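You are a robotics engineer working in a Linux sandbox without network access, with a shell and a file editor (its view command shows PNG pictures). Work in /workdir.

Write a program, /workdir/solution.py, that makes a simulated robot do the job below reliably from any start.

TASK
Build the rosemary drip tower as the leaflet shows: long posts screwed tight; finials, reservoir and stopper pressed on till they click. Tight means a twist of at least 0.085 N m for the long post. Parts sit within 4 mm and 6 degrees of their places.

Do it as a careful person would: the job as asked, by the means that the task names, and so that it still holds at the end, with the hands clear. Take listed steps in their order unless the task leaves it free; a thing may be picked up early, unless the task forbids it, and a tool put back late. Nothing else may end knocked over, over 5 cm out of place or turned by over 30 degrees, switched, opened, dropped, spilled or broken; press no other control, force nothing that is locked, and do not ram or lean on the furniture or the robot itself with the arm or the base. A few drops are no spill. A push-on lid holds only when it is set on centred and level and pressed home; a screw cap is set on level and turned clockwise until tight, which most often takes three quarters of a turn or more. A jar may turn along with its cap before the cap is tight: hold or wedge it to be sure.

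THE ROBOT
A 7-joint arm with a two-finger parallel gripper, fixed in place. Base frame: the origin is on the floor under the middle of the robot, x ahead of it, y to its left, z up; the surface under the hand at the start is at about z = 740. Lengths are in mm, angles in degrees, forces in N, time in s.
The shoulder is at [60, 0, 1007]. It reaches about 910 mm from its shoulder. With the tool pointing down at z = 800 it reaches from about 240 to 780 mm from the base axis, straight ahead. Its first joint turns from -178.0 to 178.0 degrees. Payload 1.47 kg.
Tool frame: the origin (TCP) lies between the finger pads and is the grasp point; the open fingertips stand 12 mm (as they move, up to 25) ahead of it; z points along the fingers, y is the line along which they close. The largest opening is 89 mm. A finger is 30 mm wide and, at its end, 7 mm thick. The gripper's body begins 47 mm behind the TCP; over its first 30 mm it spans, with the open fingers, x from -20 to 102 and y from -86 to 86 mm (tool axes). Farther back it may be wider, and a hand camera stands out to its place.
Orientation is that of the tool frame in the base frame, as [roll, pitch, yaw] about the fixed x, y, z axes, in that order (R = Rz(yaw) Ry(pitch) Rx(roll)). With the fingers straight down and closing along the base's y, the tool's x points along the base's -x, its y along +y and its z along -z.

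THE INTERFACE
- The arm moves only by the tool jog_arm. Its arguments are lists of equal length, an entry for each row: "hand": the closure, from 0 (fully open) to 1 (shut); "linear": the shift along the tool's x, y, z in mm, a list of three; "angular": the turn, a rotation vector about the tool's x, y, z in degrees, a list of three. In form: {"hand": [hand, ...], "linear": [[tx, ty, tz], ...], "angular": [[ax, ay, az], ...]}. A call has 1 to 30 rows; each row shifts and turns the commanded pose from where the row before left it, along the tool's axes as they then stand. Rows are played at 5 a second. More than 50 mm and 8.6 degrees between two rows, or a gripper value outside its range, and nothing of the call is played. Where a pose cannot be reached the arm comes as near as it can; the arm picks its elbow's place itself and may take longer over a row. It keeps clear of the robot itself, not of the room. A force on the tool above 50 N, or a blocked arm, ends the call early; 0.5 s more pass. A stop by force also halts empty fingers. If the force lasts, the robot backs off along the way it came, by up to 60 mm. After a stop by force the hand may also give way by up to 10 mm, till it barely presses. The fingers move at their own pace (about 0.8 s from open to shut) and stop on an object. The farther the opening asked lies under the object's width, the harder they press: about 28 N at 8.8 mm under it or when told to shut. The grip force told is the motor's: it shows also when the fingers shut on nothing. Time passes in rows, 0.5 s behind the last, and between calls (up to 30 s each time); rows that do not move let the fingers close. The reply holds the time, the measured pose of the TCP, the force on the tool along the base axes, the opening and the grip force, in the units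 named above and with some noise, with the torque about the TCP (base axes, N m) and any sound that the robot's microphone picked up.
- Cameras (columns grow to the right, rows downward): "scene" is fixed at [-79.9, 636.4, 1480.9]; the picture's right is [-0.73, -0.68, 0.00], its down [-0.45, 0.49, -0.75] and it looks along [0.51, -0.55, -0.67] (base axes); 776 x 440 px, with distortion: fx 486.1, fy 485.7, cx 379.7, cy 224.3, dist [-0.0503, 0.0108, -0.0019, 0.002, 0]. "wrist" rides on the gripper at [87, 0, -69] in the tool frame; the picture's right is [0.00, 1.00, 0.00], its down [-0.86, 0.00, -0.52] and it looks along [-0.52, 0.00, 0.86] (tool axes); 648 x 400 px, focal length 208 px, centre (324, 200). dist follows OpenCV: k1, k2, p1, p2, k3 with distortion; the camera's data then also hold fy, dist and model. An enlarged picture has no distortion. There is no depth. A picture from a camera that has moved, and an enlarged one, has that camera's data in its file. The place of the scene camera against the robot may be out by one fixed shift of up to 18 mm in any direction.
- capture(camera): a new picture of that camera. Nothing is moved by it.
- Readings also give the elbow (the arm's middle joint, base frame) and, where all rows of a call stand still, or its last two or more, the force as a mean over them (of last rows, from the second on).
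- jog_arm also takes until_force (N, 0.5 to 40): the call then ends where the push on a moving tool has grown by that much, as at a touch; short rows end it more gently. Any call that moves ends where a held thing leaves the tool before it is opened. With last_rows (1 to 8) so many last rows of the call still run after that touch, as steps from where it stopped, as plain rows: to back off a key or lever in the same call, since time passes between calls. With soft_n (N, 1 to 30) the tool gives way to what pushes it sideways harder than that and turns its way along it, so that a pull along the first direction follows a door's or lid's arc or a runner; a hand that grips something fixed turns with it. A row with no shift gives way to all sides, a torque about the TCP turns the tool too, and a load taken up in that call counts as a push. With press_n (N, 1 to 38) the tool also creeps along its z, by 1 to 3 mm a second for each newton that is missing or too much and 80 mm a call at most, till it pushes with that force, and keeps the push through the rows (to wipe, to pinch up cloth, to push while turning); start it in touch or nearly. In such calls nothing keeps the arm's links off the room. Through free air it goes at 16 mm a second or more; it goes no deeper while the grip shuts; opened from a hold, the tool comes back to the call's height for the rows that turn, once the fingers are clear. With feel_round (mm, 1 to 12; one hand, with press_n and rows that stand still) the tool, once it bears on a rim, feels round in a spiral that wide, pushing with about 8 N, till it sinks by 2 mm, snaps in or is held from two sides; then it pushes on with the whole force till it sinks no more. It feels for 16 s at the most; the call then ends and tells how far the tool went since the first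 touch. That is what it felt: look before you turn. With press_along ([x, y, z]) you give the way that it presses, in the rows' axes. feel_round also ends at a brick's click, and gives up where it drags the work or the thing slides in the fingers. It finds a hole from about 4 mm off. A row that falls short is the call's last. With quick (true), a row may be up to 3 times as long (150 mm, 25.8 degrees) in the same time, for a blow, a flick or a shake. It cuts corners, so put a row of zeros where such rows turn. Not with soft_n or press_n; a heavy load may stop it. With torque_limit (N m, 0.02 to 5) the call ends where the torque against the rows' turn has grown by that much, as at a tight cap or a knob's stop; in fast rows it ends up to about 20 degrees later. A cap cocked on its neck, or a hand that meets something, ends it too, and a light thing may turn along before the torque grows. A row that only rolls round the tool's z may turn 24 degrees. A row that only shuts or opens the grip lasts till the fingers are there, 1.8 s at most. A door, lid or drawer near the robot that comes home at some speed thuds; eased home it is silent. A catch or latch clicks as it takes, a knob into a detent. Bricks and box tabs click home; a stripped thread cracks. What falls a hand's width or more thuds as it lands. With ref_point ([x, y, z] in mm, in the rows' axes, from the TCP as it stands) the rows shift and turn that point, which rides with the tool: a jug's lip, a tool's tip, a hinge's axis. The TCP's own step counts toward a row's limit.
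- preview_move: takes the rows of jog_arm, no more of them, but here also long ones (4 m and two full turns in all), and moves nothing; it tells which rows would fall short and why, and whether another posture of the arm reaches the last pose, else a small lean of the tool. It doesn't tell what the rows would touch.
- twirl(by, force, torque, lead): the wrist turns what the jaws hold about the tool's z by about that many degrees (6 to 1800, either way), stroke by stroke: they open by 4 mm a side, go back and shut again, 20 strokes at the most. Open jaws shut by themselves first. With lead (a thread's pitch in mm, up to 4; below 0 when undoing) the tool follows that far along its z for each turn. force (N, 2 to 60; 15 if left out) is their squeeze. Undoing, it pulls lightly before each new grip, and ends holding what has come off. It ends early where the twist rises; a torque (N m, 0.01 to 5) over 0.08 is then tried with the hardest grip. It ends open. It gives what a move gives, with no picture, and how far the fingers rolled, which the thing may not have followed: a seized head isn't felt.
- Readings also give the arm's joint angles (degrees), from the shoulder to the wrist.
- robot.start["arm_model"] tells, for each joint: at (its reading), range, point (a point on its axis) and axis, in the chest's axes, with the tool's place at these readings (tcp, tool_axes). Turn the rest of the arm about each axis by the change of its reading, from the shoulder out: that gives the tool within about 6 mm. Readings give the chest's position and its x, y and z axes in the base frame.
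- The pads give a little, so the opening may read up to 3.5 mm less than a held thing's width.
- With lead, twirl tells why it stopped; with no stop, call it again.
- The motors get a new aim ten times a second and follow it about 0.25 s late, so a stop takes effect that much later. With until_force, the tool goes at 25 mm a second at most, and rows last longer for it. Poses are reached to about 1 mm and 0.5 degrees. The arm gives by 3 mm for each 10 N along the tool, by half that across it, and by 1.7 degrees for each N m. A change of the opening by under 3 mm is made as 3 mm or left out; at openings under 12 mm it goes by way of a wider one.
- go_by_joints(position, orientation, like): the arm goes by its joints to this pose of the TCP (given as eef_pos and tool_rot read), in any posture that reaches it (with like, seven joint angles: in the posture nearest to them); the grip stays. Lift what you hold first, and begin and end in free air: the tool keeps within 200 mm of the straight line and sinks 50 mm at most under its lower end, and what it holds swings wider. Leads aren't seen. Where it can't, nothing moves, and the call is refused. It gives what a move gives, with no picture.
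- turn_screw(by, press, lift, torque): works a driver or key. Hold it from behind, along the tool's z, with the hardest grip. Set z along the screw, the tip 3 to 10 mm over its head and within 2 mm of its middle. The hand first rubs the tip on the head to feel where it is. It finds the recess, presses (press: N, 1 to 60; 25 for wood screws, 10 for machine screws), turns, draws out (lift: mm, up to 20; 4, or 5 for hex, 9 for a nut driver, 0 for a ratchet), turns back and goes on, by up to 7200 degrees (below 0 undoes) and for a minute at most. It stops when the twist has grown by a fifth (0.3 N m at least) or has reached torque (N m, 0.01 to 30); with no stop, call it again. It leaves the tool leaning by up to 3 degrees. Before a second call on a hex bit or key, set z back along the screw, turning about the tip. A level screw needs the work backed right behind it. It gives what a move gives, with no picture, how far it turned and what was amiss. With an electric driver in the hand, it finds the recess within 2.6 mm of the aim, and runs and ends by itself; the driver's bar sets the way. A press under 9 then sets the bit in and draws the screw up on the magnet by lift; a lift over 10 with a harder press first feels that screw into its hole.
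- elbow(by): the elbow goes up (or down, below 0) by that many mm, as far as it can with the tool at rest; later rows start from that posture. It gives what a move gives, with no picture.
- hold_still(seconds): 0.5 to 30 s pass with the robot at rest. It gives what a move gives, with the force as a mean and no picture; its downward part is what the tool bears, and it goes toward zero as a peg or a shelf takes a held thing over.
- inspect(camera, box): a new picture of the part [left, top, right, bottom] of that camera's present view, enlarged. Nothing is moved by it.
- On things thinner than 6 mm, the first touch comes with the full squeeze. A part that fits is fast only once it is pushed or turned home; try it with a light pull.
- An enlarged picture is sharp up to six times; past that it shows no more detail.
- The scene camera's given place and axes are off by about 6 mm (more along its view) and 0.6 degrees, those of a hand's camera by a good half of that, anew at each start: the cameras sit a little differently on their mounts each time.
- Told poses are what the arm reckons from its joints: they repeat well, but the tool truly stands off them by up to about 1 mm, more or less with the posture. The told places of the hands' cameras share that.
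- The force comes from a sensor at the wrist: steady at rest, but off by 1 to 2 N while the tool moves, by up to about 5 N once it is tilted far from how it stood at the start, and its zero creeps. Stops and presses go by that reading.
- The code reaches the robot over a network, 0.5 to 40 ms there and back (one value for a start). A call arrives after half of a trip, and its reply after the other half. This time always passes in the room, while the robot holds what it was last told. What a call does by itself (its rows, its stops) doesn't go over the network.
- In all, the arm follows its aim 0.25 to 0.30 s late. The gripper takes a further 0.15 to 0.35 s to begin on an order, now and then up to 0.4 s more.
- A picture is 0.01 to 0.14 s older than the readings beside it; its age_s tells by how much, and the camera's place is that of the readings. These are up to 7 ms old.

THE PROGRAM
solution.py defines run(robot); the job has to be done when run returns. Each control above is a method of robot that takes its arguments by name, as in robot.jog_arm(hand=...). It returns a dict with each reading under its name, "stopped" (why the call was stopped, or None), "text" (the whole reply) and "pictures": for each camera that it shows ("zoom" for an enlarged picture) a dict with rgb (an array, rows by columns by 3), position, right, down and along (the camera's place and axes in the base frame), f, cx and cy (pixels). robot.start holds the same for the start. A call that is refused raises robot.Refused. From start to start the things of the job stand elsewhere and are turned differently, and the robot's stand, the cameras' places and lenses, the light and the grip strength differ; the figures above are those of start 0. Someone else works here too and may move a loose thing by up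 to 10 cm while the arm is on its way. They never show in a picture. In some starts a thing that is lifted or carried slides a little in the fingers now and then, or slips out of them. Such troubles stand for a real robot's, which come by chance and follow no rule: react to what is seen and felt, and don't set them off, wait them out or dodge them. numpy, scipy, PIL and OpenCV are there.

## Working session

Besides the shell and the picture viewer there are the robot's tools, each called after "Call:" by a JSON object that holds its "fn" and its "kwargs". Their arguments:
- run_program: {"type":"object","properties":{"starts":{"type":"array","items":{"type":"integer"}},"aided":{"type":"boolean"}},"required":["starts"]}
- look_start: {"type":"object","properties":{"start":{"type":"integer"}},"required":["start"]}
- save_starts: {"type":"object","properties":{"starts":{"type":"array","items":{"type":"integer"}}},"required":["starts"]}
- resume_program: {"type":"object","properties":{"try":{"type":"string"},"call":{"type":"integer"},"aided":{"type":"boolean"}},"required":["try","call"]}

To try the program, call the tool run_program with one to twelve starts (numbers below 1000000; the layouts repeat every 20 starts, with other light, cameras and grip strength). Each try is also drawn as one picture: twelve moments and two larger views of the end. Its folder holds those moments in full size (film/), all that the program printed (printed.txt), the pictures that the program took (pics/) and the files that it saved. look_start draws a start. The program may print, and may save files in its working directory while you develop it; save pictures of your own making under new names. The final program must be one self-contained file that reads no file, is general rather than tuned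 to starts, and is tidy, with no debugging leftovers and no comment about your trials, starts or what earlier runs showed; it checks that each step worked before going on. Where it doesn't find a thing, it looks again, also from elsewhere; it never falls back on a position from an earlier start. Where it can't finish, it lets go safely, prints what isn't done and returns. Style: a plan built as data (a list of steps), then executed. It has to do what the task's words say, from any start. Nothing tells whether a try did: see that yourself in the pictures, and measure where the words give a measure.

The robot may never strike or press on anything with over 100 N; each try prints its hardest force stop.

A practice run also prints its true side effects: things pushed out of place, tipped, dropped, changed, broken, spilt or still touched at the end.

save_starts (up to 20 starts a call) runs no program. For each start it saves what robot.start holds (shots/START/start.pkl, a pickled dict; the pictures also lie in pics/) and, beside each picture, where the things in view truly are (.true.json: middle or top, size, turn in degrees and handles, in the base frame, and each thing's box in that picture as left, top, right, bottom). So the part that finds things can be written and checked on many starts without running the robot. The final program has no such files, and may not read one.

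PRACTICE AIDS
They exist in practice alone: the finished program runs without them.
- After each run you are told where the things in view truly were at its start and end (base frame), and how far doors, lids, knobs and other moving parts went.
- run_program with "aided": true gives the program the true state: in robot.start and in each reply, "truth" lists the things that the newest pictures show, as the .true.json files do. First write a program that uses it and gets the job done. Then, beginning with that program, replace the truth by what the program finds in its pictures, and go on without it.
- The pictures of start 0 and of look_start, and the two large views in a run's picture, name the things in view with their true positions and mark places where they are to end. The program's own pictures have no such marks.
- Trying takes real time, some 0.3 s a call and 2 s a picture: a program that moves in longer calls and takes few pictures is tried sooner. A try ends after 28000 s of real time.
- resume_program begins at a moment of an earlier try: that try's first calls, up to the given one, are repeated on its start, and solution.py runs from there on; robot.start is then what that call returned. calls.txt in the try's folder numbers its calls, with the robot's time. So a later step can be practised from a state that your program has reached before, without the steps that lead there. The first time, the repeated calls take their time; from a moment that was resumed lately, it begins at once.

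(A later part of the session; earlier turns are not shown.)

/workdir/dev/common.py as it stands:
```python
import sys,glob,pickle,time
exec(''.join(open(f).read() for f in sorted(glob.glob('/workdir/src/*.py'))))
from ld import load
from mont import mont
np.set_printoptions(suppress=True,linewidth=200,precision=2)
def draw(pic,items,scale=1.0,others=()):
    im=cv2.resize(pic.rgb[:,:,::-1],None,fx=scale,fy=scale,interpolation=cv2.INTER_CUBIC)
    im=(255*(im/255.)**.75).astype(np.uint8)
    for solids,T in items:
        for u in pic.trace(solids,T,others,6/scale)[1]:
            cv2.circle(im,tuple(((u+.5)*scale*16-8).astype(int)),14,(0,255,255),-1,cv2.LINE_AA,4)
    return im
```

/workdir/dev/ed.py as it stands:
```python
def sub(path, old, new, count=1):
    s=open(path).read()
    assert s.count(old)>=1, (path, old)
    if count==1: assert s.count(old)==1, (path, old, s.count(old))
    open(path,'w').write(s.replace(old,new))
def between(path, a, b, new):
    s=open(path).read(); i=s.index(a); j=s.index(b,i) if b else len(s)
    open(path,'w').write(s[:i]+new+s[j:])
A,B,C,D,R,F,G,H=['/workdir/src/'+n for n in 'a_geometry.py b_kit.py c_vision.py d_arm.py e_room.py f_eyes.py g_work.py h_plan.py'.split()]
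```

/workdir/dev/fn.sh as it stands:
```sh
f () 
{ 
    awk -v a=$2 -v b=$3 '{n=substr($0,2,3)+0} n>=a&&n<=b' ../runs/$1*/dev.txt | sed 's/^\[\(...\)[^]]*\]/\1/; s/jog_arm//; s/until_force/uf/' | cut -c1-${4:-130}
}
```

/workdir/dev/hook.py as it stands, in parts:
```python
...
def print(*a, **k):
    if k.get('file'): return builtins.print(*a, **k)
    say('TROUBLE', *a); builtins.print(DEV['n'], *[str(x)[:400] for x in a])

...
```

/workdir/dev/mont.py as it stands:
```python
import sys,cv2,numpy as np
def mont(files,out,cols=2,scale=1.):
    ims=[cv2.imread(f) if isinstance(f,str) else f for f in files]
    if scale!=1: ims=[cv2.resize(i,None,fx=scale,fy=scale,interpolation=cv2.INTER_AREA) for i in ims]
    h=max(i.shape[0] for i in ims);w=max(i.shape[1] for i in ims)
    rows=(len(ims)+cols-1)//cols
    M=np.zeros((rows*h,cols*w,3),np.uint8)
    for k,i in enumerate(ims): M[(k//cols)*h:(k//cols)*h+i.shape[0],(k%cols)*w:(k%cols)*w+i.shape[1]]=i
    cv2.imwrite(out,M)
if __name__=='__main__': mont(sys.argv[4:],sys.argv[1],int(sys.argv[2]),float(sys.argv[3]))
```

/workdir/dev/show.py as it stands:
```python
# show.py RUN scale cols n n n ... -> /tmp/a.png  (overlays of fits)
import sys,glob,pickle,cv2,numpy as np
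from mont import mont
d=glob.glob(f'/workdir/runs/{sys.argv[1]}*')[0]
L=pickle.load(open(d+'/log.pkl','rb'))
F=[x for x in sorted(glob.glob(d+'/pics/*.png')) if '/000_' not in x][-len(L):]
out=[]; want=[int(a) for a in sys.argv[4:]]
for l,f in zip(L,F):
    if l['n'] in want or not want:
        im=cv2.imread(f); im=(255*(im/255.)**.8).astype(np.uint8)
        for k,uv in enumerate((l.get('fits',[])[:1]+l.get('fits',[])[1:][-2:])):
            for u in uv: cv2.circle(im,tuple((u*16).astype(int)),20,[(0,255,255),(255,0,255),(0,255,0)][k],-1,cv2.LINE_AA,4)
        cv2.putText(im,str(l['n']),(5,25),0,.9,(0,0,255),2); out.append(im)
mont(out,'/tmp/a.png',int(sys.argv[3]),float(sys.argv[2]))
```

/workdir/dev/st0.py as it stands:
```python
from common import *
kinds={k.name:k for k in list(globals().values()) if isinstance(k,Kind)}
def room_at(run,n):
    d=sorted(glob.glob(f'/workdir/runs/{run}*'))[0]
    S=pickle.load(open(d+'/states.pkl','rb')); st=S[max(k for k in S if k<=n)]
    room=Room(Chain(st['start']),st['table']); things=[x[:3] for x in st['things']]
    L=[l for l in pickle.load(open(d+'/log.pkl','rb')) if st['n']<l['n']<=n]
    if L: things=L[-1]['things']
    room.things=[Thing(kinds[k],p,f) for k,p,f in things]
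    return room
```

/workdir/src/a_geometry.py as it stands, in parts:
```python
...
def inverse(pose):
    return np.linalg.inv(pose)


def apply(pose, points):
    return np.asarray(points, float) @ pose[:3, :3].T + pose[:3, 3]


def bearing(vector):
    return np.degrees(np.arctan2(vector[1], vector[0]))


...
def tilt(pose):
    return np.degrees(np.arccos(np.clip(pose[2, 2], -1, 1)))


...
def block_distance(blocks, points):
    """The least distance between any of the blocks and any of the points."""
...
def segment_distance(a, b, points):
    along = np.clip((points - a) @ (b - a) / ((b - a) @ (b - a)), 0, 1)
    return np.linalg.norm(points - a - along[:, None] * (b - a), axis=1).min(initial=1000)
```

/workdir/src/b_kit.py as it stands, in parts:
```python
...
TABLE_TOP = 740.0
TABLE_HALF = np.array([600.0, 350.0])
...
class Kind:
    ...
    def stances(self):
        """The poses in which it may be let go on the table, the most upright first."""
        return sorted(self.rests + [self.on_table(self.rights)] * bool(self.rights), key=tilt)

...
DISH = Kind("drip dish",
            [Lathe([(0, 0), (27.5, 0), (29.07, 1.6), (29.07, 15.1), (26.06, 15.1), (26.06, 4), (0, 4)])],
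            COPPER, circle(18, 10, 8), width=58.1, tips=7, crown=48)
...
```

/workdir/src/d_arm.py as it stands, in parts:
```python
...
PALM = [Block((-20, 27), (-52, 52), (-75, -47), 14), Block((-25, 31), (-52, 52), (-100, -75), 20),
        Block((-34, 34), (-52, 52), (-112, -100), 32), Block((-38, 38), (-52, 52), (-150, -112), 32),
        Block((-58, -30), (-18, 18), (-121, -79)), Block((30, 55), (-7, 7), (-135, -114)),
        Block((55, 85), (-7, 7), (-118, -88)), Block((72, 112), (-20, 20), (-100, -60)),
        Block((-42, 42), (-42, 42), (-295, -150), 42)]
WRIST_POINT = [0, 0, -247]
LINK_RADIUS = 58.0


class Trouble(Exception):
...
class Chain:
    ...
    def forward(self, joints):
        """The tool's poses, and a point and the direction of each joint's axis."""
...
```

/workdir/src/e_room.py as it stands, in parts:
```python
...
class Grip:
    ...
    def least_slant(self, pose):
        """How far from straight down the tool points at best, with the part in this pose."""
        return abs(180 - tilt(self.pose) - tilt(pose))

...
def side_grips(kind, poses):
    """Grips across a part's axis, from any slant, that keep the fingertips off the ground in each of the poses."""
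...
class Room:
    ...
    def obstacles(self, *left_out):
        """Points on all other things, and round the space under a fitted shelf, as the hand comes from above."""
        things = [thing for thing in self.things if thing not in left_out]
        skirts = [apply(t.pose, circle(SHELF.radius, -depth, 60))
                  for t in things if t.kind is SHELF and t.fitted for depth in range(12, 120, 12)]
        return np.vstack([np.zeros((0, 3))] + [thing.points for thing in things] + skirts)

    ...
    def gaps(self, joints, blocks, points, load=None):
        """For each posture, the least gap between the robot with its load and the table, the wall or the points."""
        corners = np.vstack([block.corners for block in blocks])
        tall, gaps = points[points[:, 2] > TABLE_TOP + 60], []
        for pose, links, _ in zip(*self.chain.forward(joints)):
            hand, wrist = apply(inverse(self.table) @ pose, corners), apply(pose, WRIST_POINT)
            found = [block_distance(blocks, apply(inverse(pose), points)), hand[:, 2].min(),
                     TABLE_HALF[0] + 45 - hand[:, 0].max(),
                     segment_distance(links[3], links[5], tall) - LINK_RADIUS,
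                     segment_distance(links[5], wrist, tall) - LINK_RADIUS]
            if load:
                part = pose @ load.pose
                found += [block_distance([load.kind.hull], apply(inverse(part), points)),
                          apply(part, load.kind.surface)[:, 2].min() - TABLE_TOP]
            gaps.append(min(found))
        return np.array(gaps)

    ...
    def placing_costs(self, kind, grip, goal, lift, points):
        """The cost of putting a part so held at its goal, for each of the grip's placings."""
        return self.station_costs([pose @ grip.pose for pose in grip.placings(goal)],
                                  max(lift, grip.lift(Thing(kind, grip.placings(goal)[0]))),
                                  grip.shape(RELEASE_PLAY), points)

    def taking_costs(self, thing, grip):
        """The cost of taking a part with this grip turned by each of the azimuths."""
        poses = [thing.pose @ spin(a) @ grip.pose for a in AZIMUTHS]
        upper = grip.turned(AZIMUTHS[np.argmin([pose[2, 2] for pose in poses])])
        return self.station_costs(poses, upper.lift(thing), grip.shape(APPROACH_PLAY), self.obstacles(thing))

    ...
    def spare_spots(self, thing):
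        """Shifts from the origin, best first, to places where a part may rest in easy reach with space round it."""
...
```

```bash
cd /workdir/dev; python3 - <<'E'
from ed import *
sub(R,'''        for pose, links, _ in zip(*self.chain.forward(joints)):
            hand, wrist = apply(inverse(self.table) @ pose, corners), apply(pose, WRIST_POINT)
            found = [block_distance(blocks, apply(inverse(pose), points)), hand[:, 2].min(),
                     TABLE_HALF[0] + 45 - hand[:, 0].max(),
                     segment_distance(links[3], links[5], tall) - LINK_RADIUS,
                     segment_distance(links[5], wrist, tall) - LINK_RADIUS]
''','''        for pose, links, axes in zip(*self.chain.forward(joints)):
            hand, wrist = apply(inverse(self.table) @ pose, corners), apply(pose, WRIST_POINT)
            found = [block_distance(blocks, apply(inverse(pose), points)), hand[:, 2].min(),
                     TABLE_HALF[0] + 45 - hand[:, 0].max(), links[5, 2] - TABLE_TOP - LINK_RADIUS - LINK_BULGE / 2]
            for side in (links + LINK_BULGE * axes, links - LINK_BULGE * axes):
                found += [segment_distance(end, side[5], tall) - LINK_RADIUS for end in (side[3], wrist)]
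''')
sub(D,"LINK_RADIUS = 58.0\n","LINK_RADIUS = 58.0\nLINK_BULGE = 48.0   # by which the forearm and the wrist are wider along the axes of their joints\n")
E
python3 brief.py 026_start13 230 | sed -n 2p | cut -c1-700;  python3 brief.py 026_start7 100 | grep "drip dish:" | cut -c1-1200; . ./fn.sh; f 026_start18 383 400 100 | grep "fit " | cut -c1-100 | head -8
```

```text
307 infusion cup: s34.1 s34.2 s34.2 s34.3 s34.2 s34.1 !246 infusion cup: the infusion cup doesn't go in! H.93 H.94 s20.3 c0.0/0 P.93 H.95 T.72 s30.7 s30.8 s31.2 s30.6 s0.6 T.73 locate_seated.90 locate_seated.90
232 drip dish: c3.7/5 P.82 H.13 !122 LOAD [ 1.4 -0.2  6.3 -0.1  3.5  0. ]! T.52 H.14 !125 LOAD [ 1.3 -0.2  6.4 -0.1  3.4  0. ]! T.54 !126 drip dish: the drip dish sits badly in the hand! H.85 !130 drip dish: the drip dish slipped from the fingers! !139 SEARCH drip dish [504. 229. 913.] 3! !145 EXAMINE True 0.77 drip dish [453. 287. 748.] tilt 180 dir 0 ->  [454. 288. 760.] tilt 154 dir 69 TRUE off 0.9 tilt 154! noplan c10.1/150 P.75 H.84 H.82 s19.8 noplan c0.7/90 P.82 H.70 H.69 s19.6 noplan c0.7/90 P.81 H.69 H.70 s19.6 noplan c0.7/90 P.08 !201 drip dish: the drip dish isn't where it was! !210 SEARCH drip dish [503. 233. 769.] 3! !214 EXAMINE True 0.88 drip dish [472. 216. 748.] tilt 180 dir 0 ->  [472. 215. 748.] tilt 0 dir 0 TRUE off 0.7 tilt 0! c3.7/5 P.83 H.85 T.51 s0.2 T.53 locate_seated.90
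386    fit fit_loose found 0.93 shift [ 0.1  -0.04  0.38] turn [0.   0.   0.31]
393    fit fit found 0.42 shift [ 0.06 -1.37  0.29] turn [ 0.96 -0.3  -0.05]
393    fit fit found 0.46 shift [ 0.17  0.39 -0.06] turn [-0.21  0.01  0.09]
393    fit fit found 0.42 shift [-0.09 -0.07  0.19] turn [-1.25  0.24 -0.  ]
393    fit fit found 0.44 shift [ 0.2   0.18 -0.3 ] turn [ 1.   -0.16  0.03]
393    fit fit found 0.44 shift [ 0.2   0.18 -0.3 ] turn [ 1.   -0.16  0.03]
393    fit fit_turn found 0.43 shift [0.05 0.01 0.  ] turn [ 0.    0.01 -0.36]
394    fit locate_tower found 0.88 shift [ 0.    0.06 -0.01] turn [ 0.    0.   -0.02]
```

```bash
cd /workdir/dev; python3 show.py 026_start18 0.7 2 393; cp /tmp/a.png /tmp/b.png; python3 show.py 026_start7 0.7 2 122; python3 -c "
import cv2,numpy as np
cv2.imwrite('/tmp/a.png',np.hstack([cv2.imread('/tmp/b.png')[:,:454],cv2.imread('/tmp/a.png')[:,:454]]))"; . ./fn.sh; f 026_start13 178 215 100 | grep -v "fit \|go_by" | sed 's/stopped in.*//' | head -44
```

```text
178    1  [361.5, 331.9, 892.1] F [-1.4, 0.1, 0.0] w 55.1   
179    4  [361.2, 331.1, 938.6] F [-1.5, 0.1, 0.0] w 55.1   
180 === STATE lower shelf
180 plan infusion cup ('cost 0.9 lean 10', array([ 0.24,  0.14, 69.11]), 'tilt 0->0')
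181    1  [361.4, 331.3, 938.4] F [-1.4, -0.2, 0.2] w 63.2   
184    1  [-9.6, 550.8, 836.7] F [-1.8, -0.1, 0.0] w 63.2   
185    6 {'uf': 8} [-9.7, 551.1, 809.2] F [-1.7, 0.2, 0.1] w 63.2   
186    1  [-9.6, 551.0, 809.5] F [-1.5, 0.0, 0.4] w 49.1   
187    3  [-9.4, 551.0, 851.5] F [-1.3, 0.5, -0.8] w 49.1   
192    1  [329.0, 361.8, 979.5] F [-1.5, 0.5, -1.1] w 49.1   
193    6 {'uf': 6.0} [328.7, 362.1, 951.1] F [-1.4, 0.1, -0.7] w 49.1   
194    30 {'uf': 6.0} [328.8, 361.7, 943.6] F [-1.7, -0.7, -0.2] w 49.1 
194 short 30.8
195    3  [329.3, 361.5, 943.5] F [-2.6, -4.6, 5.7] w 49.1   
196    2  [329.1, 361.7, 943.5] F [-3.0, -7.1, 10.2] w 49.1   
197    2  [328.9, 361.5, 943.4] F [-2.4, -6.8, 11.1] w 49.1   
198    3  [329.0, 362.1, 944.0] F [-1.7, -1.5, -0.3] w 49.1   
199    3  [329.6, 362.5, 949.7] F [-1.5, 0.3, -0.9] w 49.1   
200    29 {'uf': 6.0} [329.4, 362.0, 944.4] F [-1.8, -0.4, -0.1] w 49.1 
200 short 31.6
201    3  [329.5, 362.0, 944.3] F [-3.4, -2.9, 5.5] w 49.1   
202    2  [329.5, 362.2, 944.2] F [-3.7, -2.9, 6.8] w 49.1   
203    2  [329.5, 362.0, 944.0] F [-5.9, -4.8, 10.9] w 49.1   
204    3  [329.1, 362.7, 944.3] F [-1.8, -1.3, -0.5] w 49.1   
205    3  [328.3, 363.9, 950.4] F [-1.6, 0.2, -0.9] w 49.1   
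206    29 {'uf': 6.0} [328.5, 363.3, 945.3] F [-1.6, -0.6, -0.5] w 49.1 
206 short 32.5
207    3  [328.4, 362.8, 945.0] F [-1.7, -2.9, 5.5] w 49.1   
208    2  [328.6, 361.8, 943.4] F [-1.6, -4.0, 5.0] w 49.1   
209    2  [328.5, 362.0, 943.4] F [-1.9, -7.4, 9.9] w 49.1   
210    2  [328.9, 362.2, 943.5] F [-2.7, -9.4, 12.4] w 49.1   
211    3  [328.6, 363.3, 944.6] F [-1.1, -2.4, 0.5] w 49.1   
212    3  [328.0, 362.4, 950.1] F [-1.5, 0.2, -0.7] w 49.1   
213    29 {'uf': 6.0} [328.7, 361.8, 943.3] F [-1.7, -0.2, 0.3] w 49.1 
213 short 30.5
214    3  [328.7, 361.7, 943.1] F [-1.2, -2.1, 5.2] w 49.1   
215    2  [328.7, 361.3, 943.0] F [-1.5, -1.5, 8.1] w 49.1   
```

View /tmp/a.png

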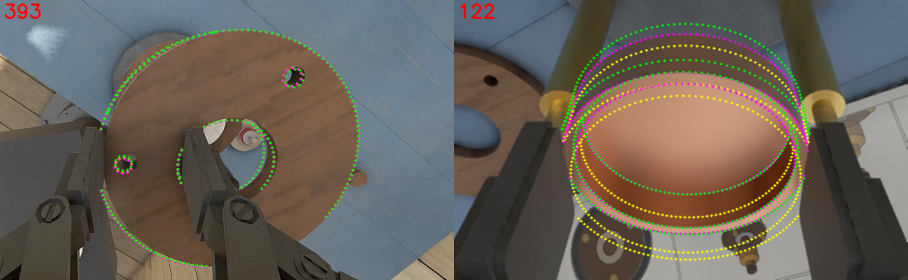

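```bash
cd /workdir/dev; cat > t26.py <<'E'
from st0 import *
room=room_at('026_start7',182); th=[t for t in room.things if t.kind is DISH]
if not th: room=room_at('026_start7',201); th=[t for t in room.things if t.kind is DISH]
th=th[0]; print(th.middle,tilt(th.pose),bearing(th.pose[:,2]))
st=DISH.stances[0]; spots=room.spare_spots(th)[:4]
G=side_grips(DISH,[th.pose,st]); print(len(G))
for g in G:
    if g.least_slant(th.pose)<70 and g.least_slant(st)<70:
        print('lean %.0f'%(180-tilt(g.pose)),g.pose[:3,3].round(),'w%.0f q%.1f'%(g.width,g.cost),'palm %.0f'%block_distance(PALM, apply(inverse(g.pose), DISH.surface)),'take %.1f'%room.taking_costs(th,g).min(),'put %.1f'%room.placing_costs(DISH,g,spots[0]@st,0,room.obstacles(th)).min())
E
python3 t26.py
```

```text
[503.2  232.5  769.07] 89.99999999999999 29.999999999999996
88
lean 60 [ 8.  0. 26.] w58 q2.9 palm 25 take inf put inf
lean 60 [11.  0. 26.] w58 q3.1 palm 25 take inf put inf
lean 60 [ 5.  0. 26.] w58 q3.8 palm 25 take inf put inf
lean 60 [ 8.  0. 29.] w58 q5.0 palm 25 take inf put inf
lean 45 [ 5.  0. 29.] w58 q3.0 palm 25 take inf put inf
lean 45 [ 2.  0. 29.] w58 q4.8 palm 25 take inf put inf
lean 45 [ 5.  0. 32.] w58 q5.0 palm 25 take inf put inf
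lean 45 [ 8.  0. 29.] w58 q5.0 palm 25 take inf put inf
lean 30 [-3.  0. 29.] w58 q3.8 palm 25 take inf put 2.3
lean 30 [ 0.  0. 29.] w58 q3.9 palm 25 take inf put 2.3
lean 30 [ 3.  0. 29.] w58 q5.0 palm 25 take inf put 2.3
lean 30 [-3.  0. 32.] w58 q5.9 palm 25 take inf put 2.3
lean 30 [ 3.  0. 29.] w58 q3.8 palm 25 take inf put 2.7
lean 30 [-0.  0. 29.] w58 q3.9 palm 25 take inf put 2.7
lean 30 [-3.  0. 29.] w58 q5.0 palm 25 take inf put 2.7
lean 30 [ 3.  0. 32.] w58 q5.9 palm 25 take inf put 2.7
lean 45 [-5.  0. 29.] w58 q3.0 palm 25 take inf put 5.1
lean 45 [-2.  0. 29.] w58 q4.8 palm 25 take inf put 5.1
lean 45 [-8.  0. 29.] w58 q5.0 palm 25 take inf put 5.2
lean 45 [-5.  0. 32.] w58 q5.0 palm 25 take inf put 5.1
lean 60 [-8.  0. 26.] w58 q2.9 palm 25 take inf put 9.4
lean 60 [-11.   0.  26.] w58 q3.1 palm 25 take inf put 9.4
lean 60 [-5.  0. 26.] w58 q3.8 palm 25 take inf put 9.3
lean 60 [-8.  0. 29.] w58 q5.0 palm 25 take inf put 9.1
```

```bash
cd /workdir/dev; . ./fn.sh; f 026_start13 216 305 100 | grep -v "fit \|go_by" | sed 's/stopped in.*//' | awk '/short/{printf "s%s ",$3; next} {gsub(/[][,]/,""); for(i=1;i<=NF;i++) if($i=="F"){ if($(i+3)>9 || /uf/) printf "%s(%s %s %s|%s %s %s) ",$1,$(i-3),$(i-2),$(i-1),$(i+1),$(i+2),$(i+3)}}' | fold -w 200 | head -14; echo; python3 - <<'E'
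import re,glob,collections
for f in sorted(glob.glob('/workdir/runs/026*/dev.txt')):
    out=[];c=0
    for l in open(f):
        if '] short' in l: c+=1
        if 'STATE' in l:
            name=l.split('STATE')[1].strip()
            if c>(3 if name=='reservoir' else 2 if name[:5] in('finia','stopp') else 1): out.append(f'{name}:{c}')
            c=0
    print(f.split('/')[-2][9:],*out,end=' | ')
E
```

```text
216(328.8 361.5 943.0|-0.5 -1.5 9.7) 217(328.5 361.2 943.0|0.5 -0.3 12.2) 220(329.8 361.8 944.3|-2.0 -0.5 -0.4) s31.5 224(329.1 360.6 942.4|-5.9 -4.6 12.9) 227(330.3 364.6 946.9|-1.6 0.1 0.2) s34.1 22
9(331.4 366.4 950.2|-1.4 -0.1 -1.0) 230(331.5 366.4 946.9|-1.5 -0.1 0.3) s34.1 232(332.9 368.3 950.7|-1.6 0.1 -1.0) 233(332.8 368.4 947.0|-1.4 0.1 0.2) s34.2 235(334.4 370.7 951.0|-1.3 0.2 -1.2) 236(3
34.7 370.8 947.0|-1.6 0.3 0.4) s34.2 238(336.4 373.0 950.5|-1.4 0.2 -1.0) 239(336.5 373.2 947.1|-1.1 0.3 0.2) s34.3 241(338.6 375.0 950.4|-1.5 0.3 -0.8) 242(338.9 375.6 947.0|-1.2 0.4 0.4) s34.2 244(3
41.0 378.2 951.5|-1.3 0.4 -0.8) 245(341.1 378.4 946.9|-1.2 0.5 0.2) s34.1 248(343.4 380.6 984.3|-1.2 -0.1 -1.1) 254(489.7 252.3 817.2|-1.3 0.1 -1.1) 255(490.1 252.5 808.9|-1.3 0.5 0.2) s20.3 267(489.3
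 253.2 806.9|-1.3 0.0 -0.1) 275(328.8 362.8 948.4|-1.3 0.0 -1.1) 276(328.3 361.7 941.4|-1.7 -0.8 -0.5) s30.7 278(329.2 361.7 941.3|-4.3 -6.2 9.4) 279(329.1 361.9 941.4|-3.9 -6.6 10.5) 280(329.1 362.1 
941.3|-4.6 -8.0 14.2) 283(329.7 361.9 941.5|-1.5 -0.4 0.1) s30.8 286(329.6 362.3 941.5|-5.3 -5.0 12.3) 289(328.6 362.4 941.9|-0.9 -0.7 -0.2) s31.2 292(328.9 362.7 941.8|-0.9 -6.6 10.1) 293(328.5 362.5
 941.7|-1.1 -8.4 13.5) 296(328.3 361.4 941.3|-1.3 0.3 0.2) s30.6 299(328.6 361.8 941.3|-1.9 -1.2 10.6) 300(328.7 361.6 941.2|-2.3 -1.5 11.9) 303(328.8 361.3 911.3|-1.7 0.0 -0.1) s0.6 
1 infusion cup:4 steel filter:3 short post 1:2 | 10 drip dish:2 | 11 drip dish:2 infusion cup:2 steel filter:2 | 12 | 13 lower shelf:2 infusion cup:18 short post 1:2 short post 2:2 short post 3:2 | 14 lower shelf:3 infusion cup:4 steel filter:3 | 15 reservoir:4 | 16 infusion cup:2 | 17 | 18 carafe:2 lower shelf:2 infusion cup:10 steel filter:2 short post 3:2 upper shelf:14 | 19 carafe:2 steel filter:2 upper shelf:7 | 7 drip dish:4 upper shelf:2 | 
```

```bash
cd /workdir; wc -l src/*.py; cat dev/build.sh; cat src/g_work.py
```

```text
  246 src/a_geometry.py
  184 src/b_kit.py
  333 src/c_vision.py
  154 src/d_arm.py
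  349 src/e_room.py
  256 src/f_eyes.py
  356 src/g_work.py
   36 src/h_plan.py
 1914 total
#!/bin/bash
# build.sh [extra dev files...]
cd /workdir; cat src/*.py "$@" > solution.py; python3 -m py_compile solution.py && wc -l solution.py
# ---------------------------------------------------------------- working

TOUCH = 6.0         # the push at which a part counts as resting
GRIP_PUSH = 12.0    # the push that the fingers can give without sliding
HARDEST_PUSH = 41.0
GUIDED = 1.1        # how far a chamfer has to take the hand aside to tell the way in
TIGHT = 0.13        # N m, with a margin over the 0.085 that is asked for
THREAD_PITCH = 1.5
SLANT_WEIGHTS = {"rest": 0.0, "screw": 1.0, "click": 0.1}
ATTEMPTS = 12
# Where a part is tried when what it meets tells nothing of the way in.
PECKS = np.vstack([circle(radius, 0, 3) @ turn([0, 0, a]) for radius, a in ((1, 0), (1.6, 60), (2.4, 0), (3, 60))])


@dataclass
class Step:
    name: str
    kind: Kind
    on: tuple               # the parts that carry it
    height: float           # of its foot above the table
    entry: float            # how far it goes into or over them
    finish: str = "rest"    # rest, screw or click
    at: tuple = (0, 0)      # its place on them


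class Hand:
    """Takes, carries, pushes and releases parts."""

    def __init__(self, mover, eyes):
        self.mover, self.eyes, self.room = mover, eyes, mover.room

    def grasp(self, thing, grip):
        mover, lift = self.mover, grip.lift(thing)
        mover.set_fingers(grip.span + APPROACH_PLAY)
        mover.travel(raised(thing.pose @ grip.pose, lift))
        if not self.eyes.locate(thing):
            self.room.lose(thing, "isn't where it was")
        tool = thing.pose @ grip.pose
        mover.check(mover.glide(raised(tool, lift - 15)))
        if mover.glide(tool, 5, until_force=8):
            self.room.lose(thing, "can't be reached by the fingers")
        mover.set_fingers(0)
        if abs(mover.opening - grip.width) > 4.5:
            mover.set_fingers(max(mover.opening, grip.span) + RELEASE_PLAY)
            self.room.lose(thing, "isn't between the fingers")
        mover.load, mover.grip = Thing(thing.kind, inverse(mover.pose) @ thing.pose), grip
        mover.load_width = mover.opening
        self.room.things.remove(thing)

    def pick(self, thing, grip):
        self.grasp(thing, grip)
        self.mover.check(self.mover.glide(raised(self.mover.aim, grip.lift(thing)), 15))

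    def lower(self, place, entry):
        """Lowers the hand till it touches; returns how far above its place it ends."""
        mover = self.mover
        near = raised(place, entry + 4)
        if mover.aim[2, 3] < near[2, 3] or not mover.glide(near, 5, until_force=TOUCH):
            mover.check(None)
            mover.glide(raised(place, -6), max(1.0, (entry + 10) / 29), until_force=TOUCH)
        mover.check(None)
        return mover.pose[2, 3] - place[2, 3]

    def push(self, place, free, hardest, is_done):
        """Pushes down in growing stages till it is done; returns the height that it came to.

        The arm gives sideways under the load, so each stage aims off by as much as the last one gave.
        """
        mover, stopped = self.mover, None
        while not (stopped or is_done()) and (mover.force - free)[2] < hardest and mover.aim[2, 3] > place[2, 3] - 35:
            lead = difference(mover.aim, mover.pose)
            lead[2] = mover.aim[2, 3] - place[2, 3] - np.clip((hardest - (mover.force - free)[2]) / 3, 1.5, 3.5)
            stopped = mover.glide(displaced(place, lead), 1.5)
        deepest = mover.pose[2, 3]
        mover.glide(raised(place, deepest - place[2, 3] + 0.3), 3)
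        return deepest

    def enter(self, place, entry, free):
        """Lowers the held part till it is well into its seat, feeling its way; returns the place that it found."""
        mover, centre, pecks = self.mover, place, iter(PECKS)
        engaged = place[2, 3] + entry - min(7, entry / 2)
        for _ in PECKS:
            self.lower(place, entry)
            if mover.pose[2, 3] < engaged:
                return place
            aside = (mover.pose - place)[:3, 3] * [1, 1, 0]
            pull = aside + 0.4 * (mover.force - free) * [1, 1, 0]
            if np.linalg.norm(pull) > GUIDED:
                place = centre = frame(aside + 0.6 * pull / np.linalg.norm(pull)) @ place
            elif self.push(place, free, GRIP_PUSH, lambda: mover.pose[2, 3] < engaged) < engaged:
                continue
            else:
                place = frame(next(pecks)) @ centre
            clear = raised(mover.aim, 6)
            mover.check(mover.play([raised(mover.aim, 3), clear, raised(place, clear[2, 3] - place[2, 3])]))
        raise Trouble(f"the {mover.load.kind.name} doesn't go in")

    def let_go(self, lift):
        mover, load = self.mover, self.mover.load
        thing, mover.load = Thing(load.kind, mover.pose @ load.pose, strayed=True), None
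        mover.set_fingers(mover.grip.span + RELEASE_PLAY)
        self.room.things.append(thing)
        mover.check(mover.glide(raised(mover.aim, lift), 15))
        return thing

    def put_at(self, goal):
        """Puts the held part on the table in this pose."""
        mover, load = self.mover, self.mover.load
        lift = replace(mover.grip, pose=inverse(load.pose)).lift(Thing(load.kind, goal))
        mover.travel(raised(goal @ inverse(load.pose), lift))
        self.eyes.locate_load()
        place = goal @ inverse(load.pose)
        mover.check(mover.glide(raised(place, lift - 3)))
        self.lower(raised(place, -20), 24)
        self.let_go(lift).pose = goal if tilt(goal) > load.kind.rights + 1 else frame([*goal[:2, 3], TABLE_TOP])

    def set_down(self):
        """Puts the held part on a spare spot, as upright as the arm can; failing that, on what is under it."""
        mover, load, kind = self.mover, self.mover.load, self.mover.load.kind
        self.eyes.locate_load()
        for stance, spot in product(kind.stances, self.room.spare_spots(Thing(kind, mover.pose @ load.pose))):
            grip = replace(mover.grip, pose=inverse(load.pose))
            costs = self.room.placing_costs(kind, grip, raised(spot @ stance, 2), 0, self.room.obstacles())
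            try:
                if np.isfinite(costs).any():
                    return self.put_at(grip.placings(spot @ stance)[costs.argmin()])
            except Trouble:
                if not mover.holding:
                    raise
        mover.glide(raised(mover.aim, TABLE_TOP - mover.aim[2, 3]), 5, until_force=TOUCH)
        self.room.lose(self.let_go(60), "had to be put down where it was")

    def stage(self, thing):
        """Moves a part to a spare spot and turns it toward upright; tells whether there was a way to."""
        kind, spots = thing.kind, self.room.spare_spots(thing)[:4]
        for stance in [stance for stance in kind.stances if tilt(stance) < tilt(thing.pose) + 10]:
            goals = [spot @ stance for spot in spots]
            carry = tilt(thing.pose) < 45 and self.room.plan_carry(thing, goals, top_grips(kind))
            if not carry and not kind.symmetry:
                carry = self.room.plan_carry(thing, goals, side_grips(kind, [thing.pose, stance]))
            if carry:
                self.pick(thing, carry.grip)
                self.set_down()
                return True
        return False

    def empty(self):
        """Gets the hand empty and into free air; returns what has fallen from it, if anything has."""
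        mover, load, fallen = self.mover, self.mover.load, None
        mover.play([mover.aim] * 2)
        if load and not mover.holding:
            if mover.opening > 5:   # it hangs by a thinner end
                load.pose = load.pose @ frame([0, 0, load.kind.tips + 4 - load.kind.height])
                mover.load_width = mover.opening
            else:
                fallen, mover.load = Thing(load.kind, mover.pose @ load.pose, strayed=True), None
                self.room.last_seen[load.kind] = fallen.middle
        mover.retreat()
        if mover.load:
            self.set_down()
        return fallen


class Builder:
    """Carries out the steps of a plan."""

    def __init__(self, robot, plan):
        self.robot, self.built = robot, {}
        self.room = Room(Chain(robot.start), find_table(robot.start["pictures"]["scene"]))
        self.mover = Mover(robot, self.room)
        self.eyes = Eyes(robot, self.mover, [BASE] + [step.kind for step in plan])
        self.hand = Hand(self.mover, self.eyes)

    def prepare(self):
        """Finds the parts and the base of the tower."""
        for tries_left in (2, 1, 0):
            try:
                self.mover.check(self.mover.glide(raised(self.mover.aim, max(1080 - self.mover.aim[2, 3], 0))))
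                self.eyes.learn_room()
                self.built["base"] = self.room.nearest(BASE)
                self.built["base"].fitted = True
                return self.eyes.find_tower()
            except Trouble as trouble:
                if not tries_left:
                    raise
                print(f"looking again: {trouble}")

    def seat(self, step):
        base = self.built["base"].pose
        middle = np.mean([apply(self.built[name].pose, [*step.at, 0]) for name in step.on], axis=0)
        return frame([*middle[:2], base[2, 3] + step.height], base[:3, :3])

    def hover(self, step):
        """How far above its seat the part, and later the empty hand, is clear of the tower."""
        seat = self.seat(step)
        top = max(t.points[:, 2].max() for t in self.built.values() if apart(t.pose, seat) < 70)
        return max(top + 22 - seat[2, 3], 26 + step.kind.height - step.kind.tips)

    def storey(self, step):
        """Points that span the tower at the height of a seat."""
        return apply(self.built["base"].pose, circle(72, step.height + step.entry / 2, 12))

    def on_seat(self, step):
        """The part that already sits on the step's seat, home or not, or None."""
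        seat = self.seat(step)
        return next((t for t in self.room.things if t.kind is step.kind and not t.fitted and apart(t.pose, seat) < 15
                     and -4 < t.pose[2, 3] - seat[2, 3] < step.entry + 8), None)

    def bring(self, step, turn):
        """Takes the held part over its seat; returns the tool's pose with the part seated."""
        mover, load, lift = self.mover, self.mover.load, self.hover(step)
        gripped = load.pose

        def place():
            return self.seat(step) @ spin(turn) @ inverse(load.pose)

        for _ in range(3):
            planned = place()
            mover.travel(raised(planned, lift))
            load.pose = gripped
            self.eyes.locate_load()
            picture = self.eyes.photograph(self.storey(step))
            if not self.eyes.locate_tower([picture], [(step.kind.solids, self.eyes.tool(picture) @ load.pose)]):
                raise Trouble("the tower isn't where it was")
            if np.abs(difference(place(), planned)).max() < 2.5:
                break
        else:
            load.pose = gripped
        joints = self.room.chain.solve([place()])
        if np.isnan(joints).any() or self.room.gaps(joints, mover.grip.shape(4), self.room.obstacles())[0] <= 0:
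            raise Trouble(f"the {step.kind.name} sits badly in the hand")
        mover.check(mover.glide(raised(place(), lift - 3)))
        return place()

    def push_home(self, step, place, free, hardest):
        """Pushes till the part clicks or is down, as the step asks; returns how far above its place it stays."""
        def is_done():
            return self.mover.clicked if step.finish == "click" else self.mover.pose[2, 3] < place[2, 3] + 1.2

        return self.hand.push(place, free, hardest, is_done) - place[2, 3]

    def tighten(self):
        """Turns the held post clockwise till it is tight; tells whether it is."""
        for _ in range(3):
            stopped = self.mover.note(self.robot.twirl(by=1440, force=20, torque=TIGHT, lead=THREAD_PITCH))
            if stopped:
                return "twist" in stopped
        return False

    def put_on(self, step, thing, carry):
        """Takes a part to its seat and as far home as this grip can; tells whether it is home."""
        mover = self.mover
        self.hand.pick(thing, carry.grip)
        place = self.bring(step, carry.turn)
        free = mover.force
        place = self.hand.enter(place, step.entry, free)
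        if step.finish == "screw":
            return tilt(mover.load.pose) > 178.5 and apart(mover.load.pose, frame()) < 1.5 and self.tighten()
        short = self.push_home(step, place, free, GRIP_PUSH)
        return mover.clicked if step.finish == "click" else short < 1.2

    def press(self, step, thing):
        """Presses a part with the fingertips; tells whether it is home."""
        mover, above = self.mover, thing.pose[2, 3] - self.seat(step)[2, 3]
        place = raised(self.room.plan_press(thing), -above)
        mover.travel(raised(place, above + 25))
        mover.set_fingers(step.kind.crown)
        mover.check(mover.glide(raised(place, above + 12)))
        free = mover.force
        if self.hand.lower(place, above + 2) < -5:
            self.room.lose(thing, "isn't under the fingertips")
        short = self.push_home(step, place, free, HARDEST_PUSH)
        thing.pose = raised(thing.pose, max(short, 0) - above)
        mover.check(mover.glide(raised(place, above + 30), 15))
        mover.set_fingers(50)
        return mover.clicked if step.finish == "click" else short < 2.5

    def check_seat(self, step, thing):
        """Looks at a part that was put on its seat, in doubt also from aside; tells whether it is in its place."""
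        kind = step.kind

        def seat():
            turned = bearing((inverse(self.seat(step)) @ thing.pose)[:, 0])
            return self.seat(step) @ spin(kind.symmetry * round(turned / (kind.symmetry or 1)))

        def in_place():
            return apart(thing.pose, seat()) < 2.5 and abs(thing.pose[2, 3] - seat()[2, 3]) < 3 and tilt(thing.pose) < 3

        picture = self.eyes.photograph(np.vstack([surroundings(thing.points[::5], 15), self.storey(step)]))
        self.eyes.locate_tower([picture], [thing.shape])
        if not (self.eyes.locate_seated(picture, thing, seat()) and in_place() or self.eyes.examine(thing, seat())):
            self.room.lose(thing, "doesn't show on its seat")
        return in_place()

    def attempt(self, step):
        """Gets a part nearer to being fitted; tells whether it now is."""
        thing, seat, lift = self.on_seat(step), self.seat(step), self.hover(step)
        started = (thing and apart(thing.pose, seat) < 2.5 and tilt(thing.pose) < 6
                   and thing.pose[2, 3] - seat[2, 3] < max(step.entry - 2.5, 2))
        if started and step.finish == "screw":
            self.hand.grasp(thing, self.room.plan_twirl(thing))
            home = self.tighten()
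        elif started:
            home = self.press(step, thing)
        else:
            thing = thing or self.eyes.find(step.kind)
            grips = top_grips(step.kind, SLANT_WEIGHTS[step.finish]) if tilt(thing.pose) < 45 else []
            carry = self.room.plan_carry(thing, [seat], grips, lift)
            if carry is None:
                if not any(self.hand.stage(loose) for loose in [thing] + self.room.neighbours(thing)):
                    raise Missing(f"the {step.kind.name} can't be taken where it lies")
                return False
            home = self.put_on(step, thing, carry)
        if self.mover.load:
            thing = self.hand.let_go(lift)
        if self.check_seat(step, thing) and home:
            thing.pose[2, 3], thing.fitted = self.seat(step)[2, 3], True
            self.built[step.name] = thing
        return thing.fitted

    def recover(self, step):
        """Frees the hand after a trouble and looks at the tower, and at the seat if the part fell on it."""
        carried = self.mover.load
        fallen = self.hand.empty()
        if fallen and apart(fallen.pose, self.seat(step)) < 30:
            fallen.pose = self.seat(step)
            if self.eyes.examine(fallen, raised(fallen.pose, step.entry / 2)):
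                self.room.things.append(fallen)
        elif carried and not fallen:
            self.eyes.find_tower()

    def perform(self, step):
        """Fits a part, trying again after a trouble."""
        self.mover.clicked, troubled = False, False
        for _ in range(ATTEMPTS):
            try:
                if troubled:
                    self.recover(step)
                troubled = False
                if self.attempt(step):
                    return
            except Missing:
                raise
            except (Trouble, self.robot.Refused) as trouble:
                print(f"{step.name}: {trouble}")
                self.room.shunned.append(self.mover.goal)
                troubled = True
        raise Trouble(f"the {step.name} can't be fitted")

    def withdraw(self):
        """Puts down what is held and takes the open hand clear of everything."""
        self.hand.empty()
        self.mover.travel(self.room.aloft(self.mover.pose, self.mover.pose[2, 3] + 30))
        self.mover.set_fingers(FULL_OPENING)
```

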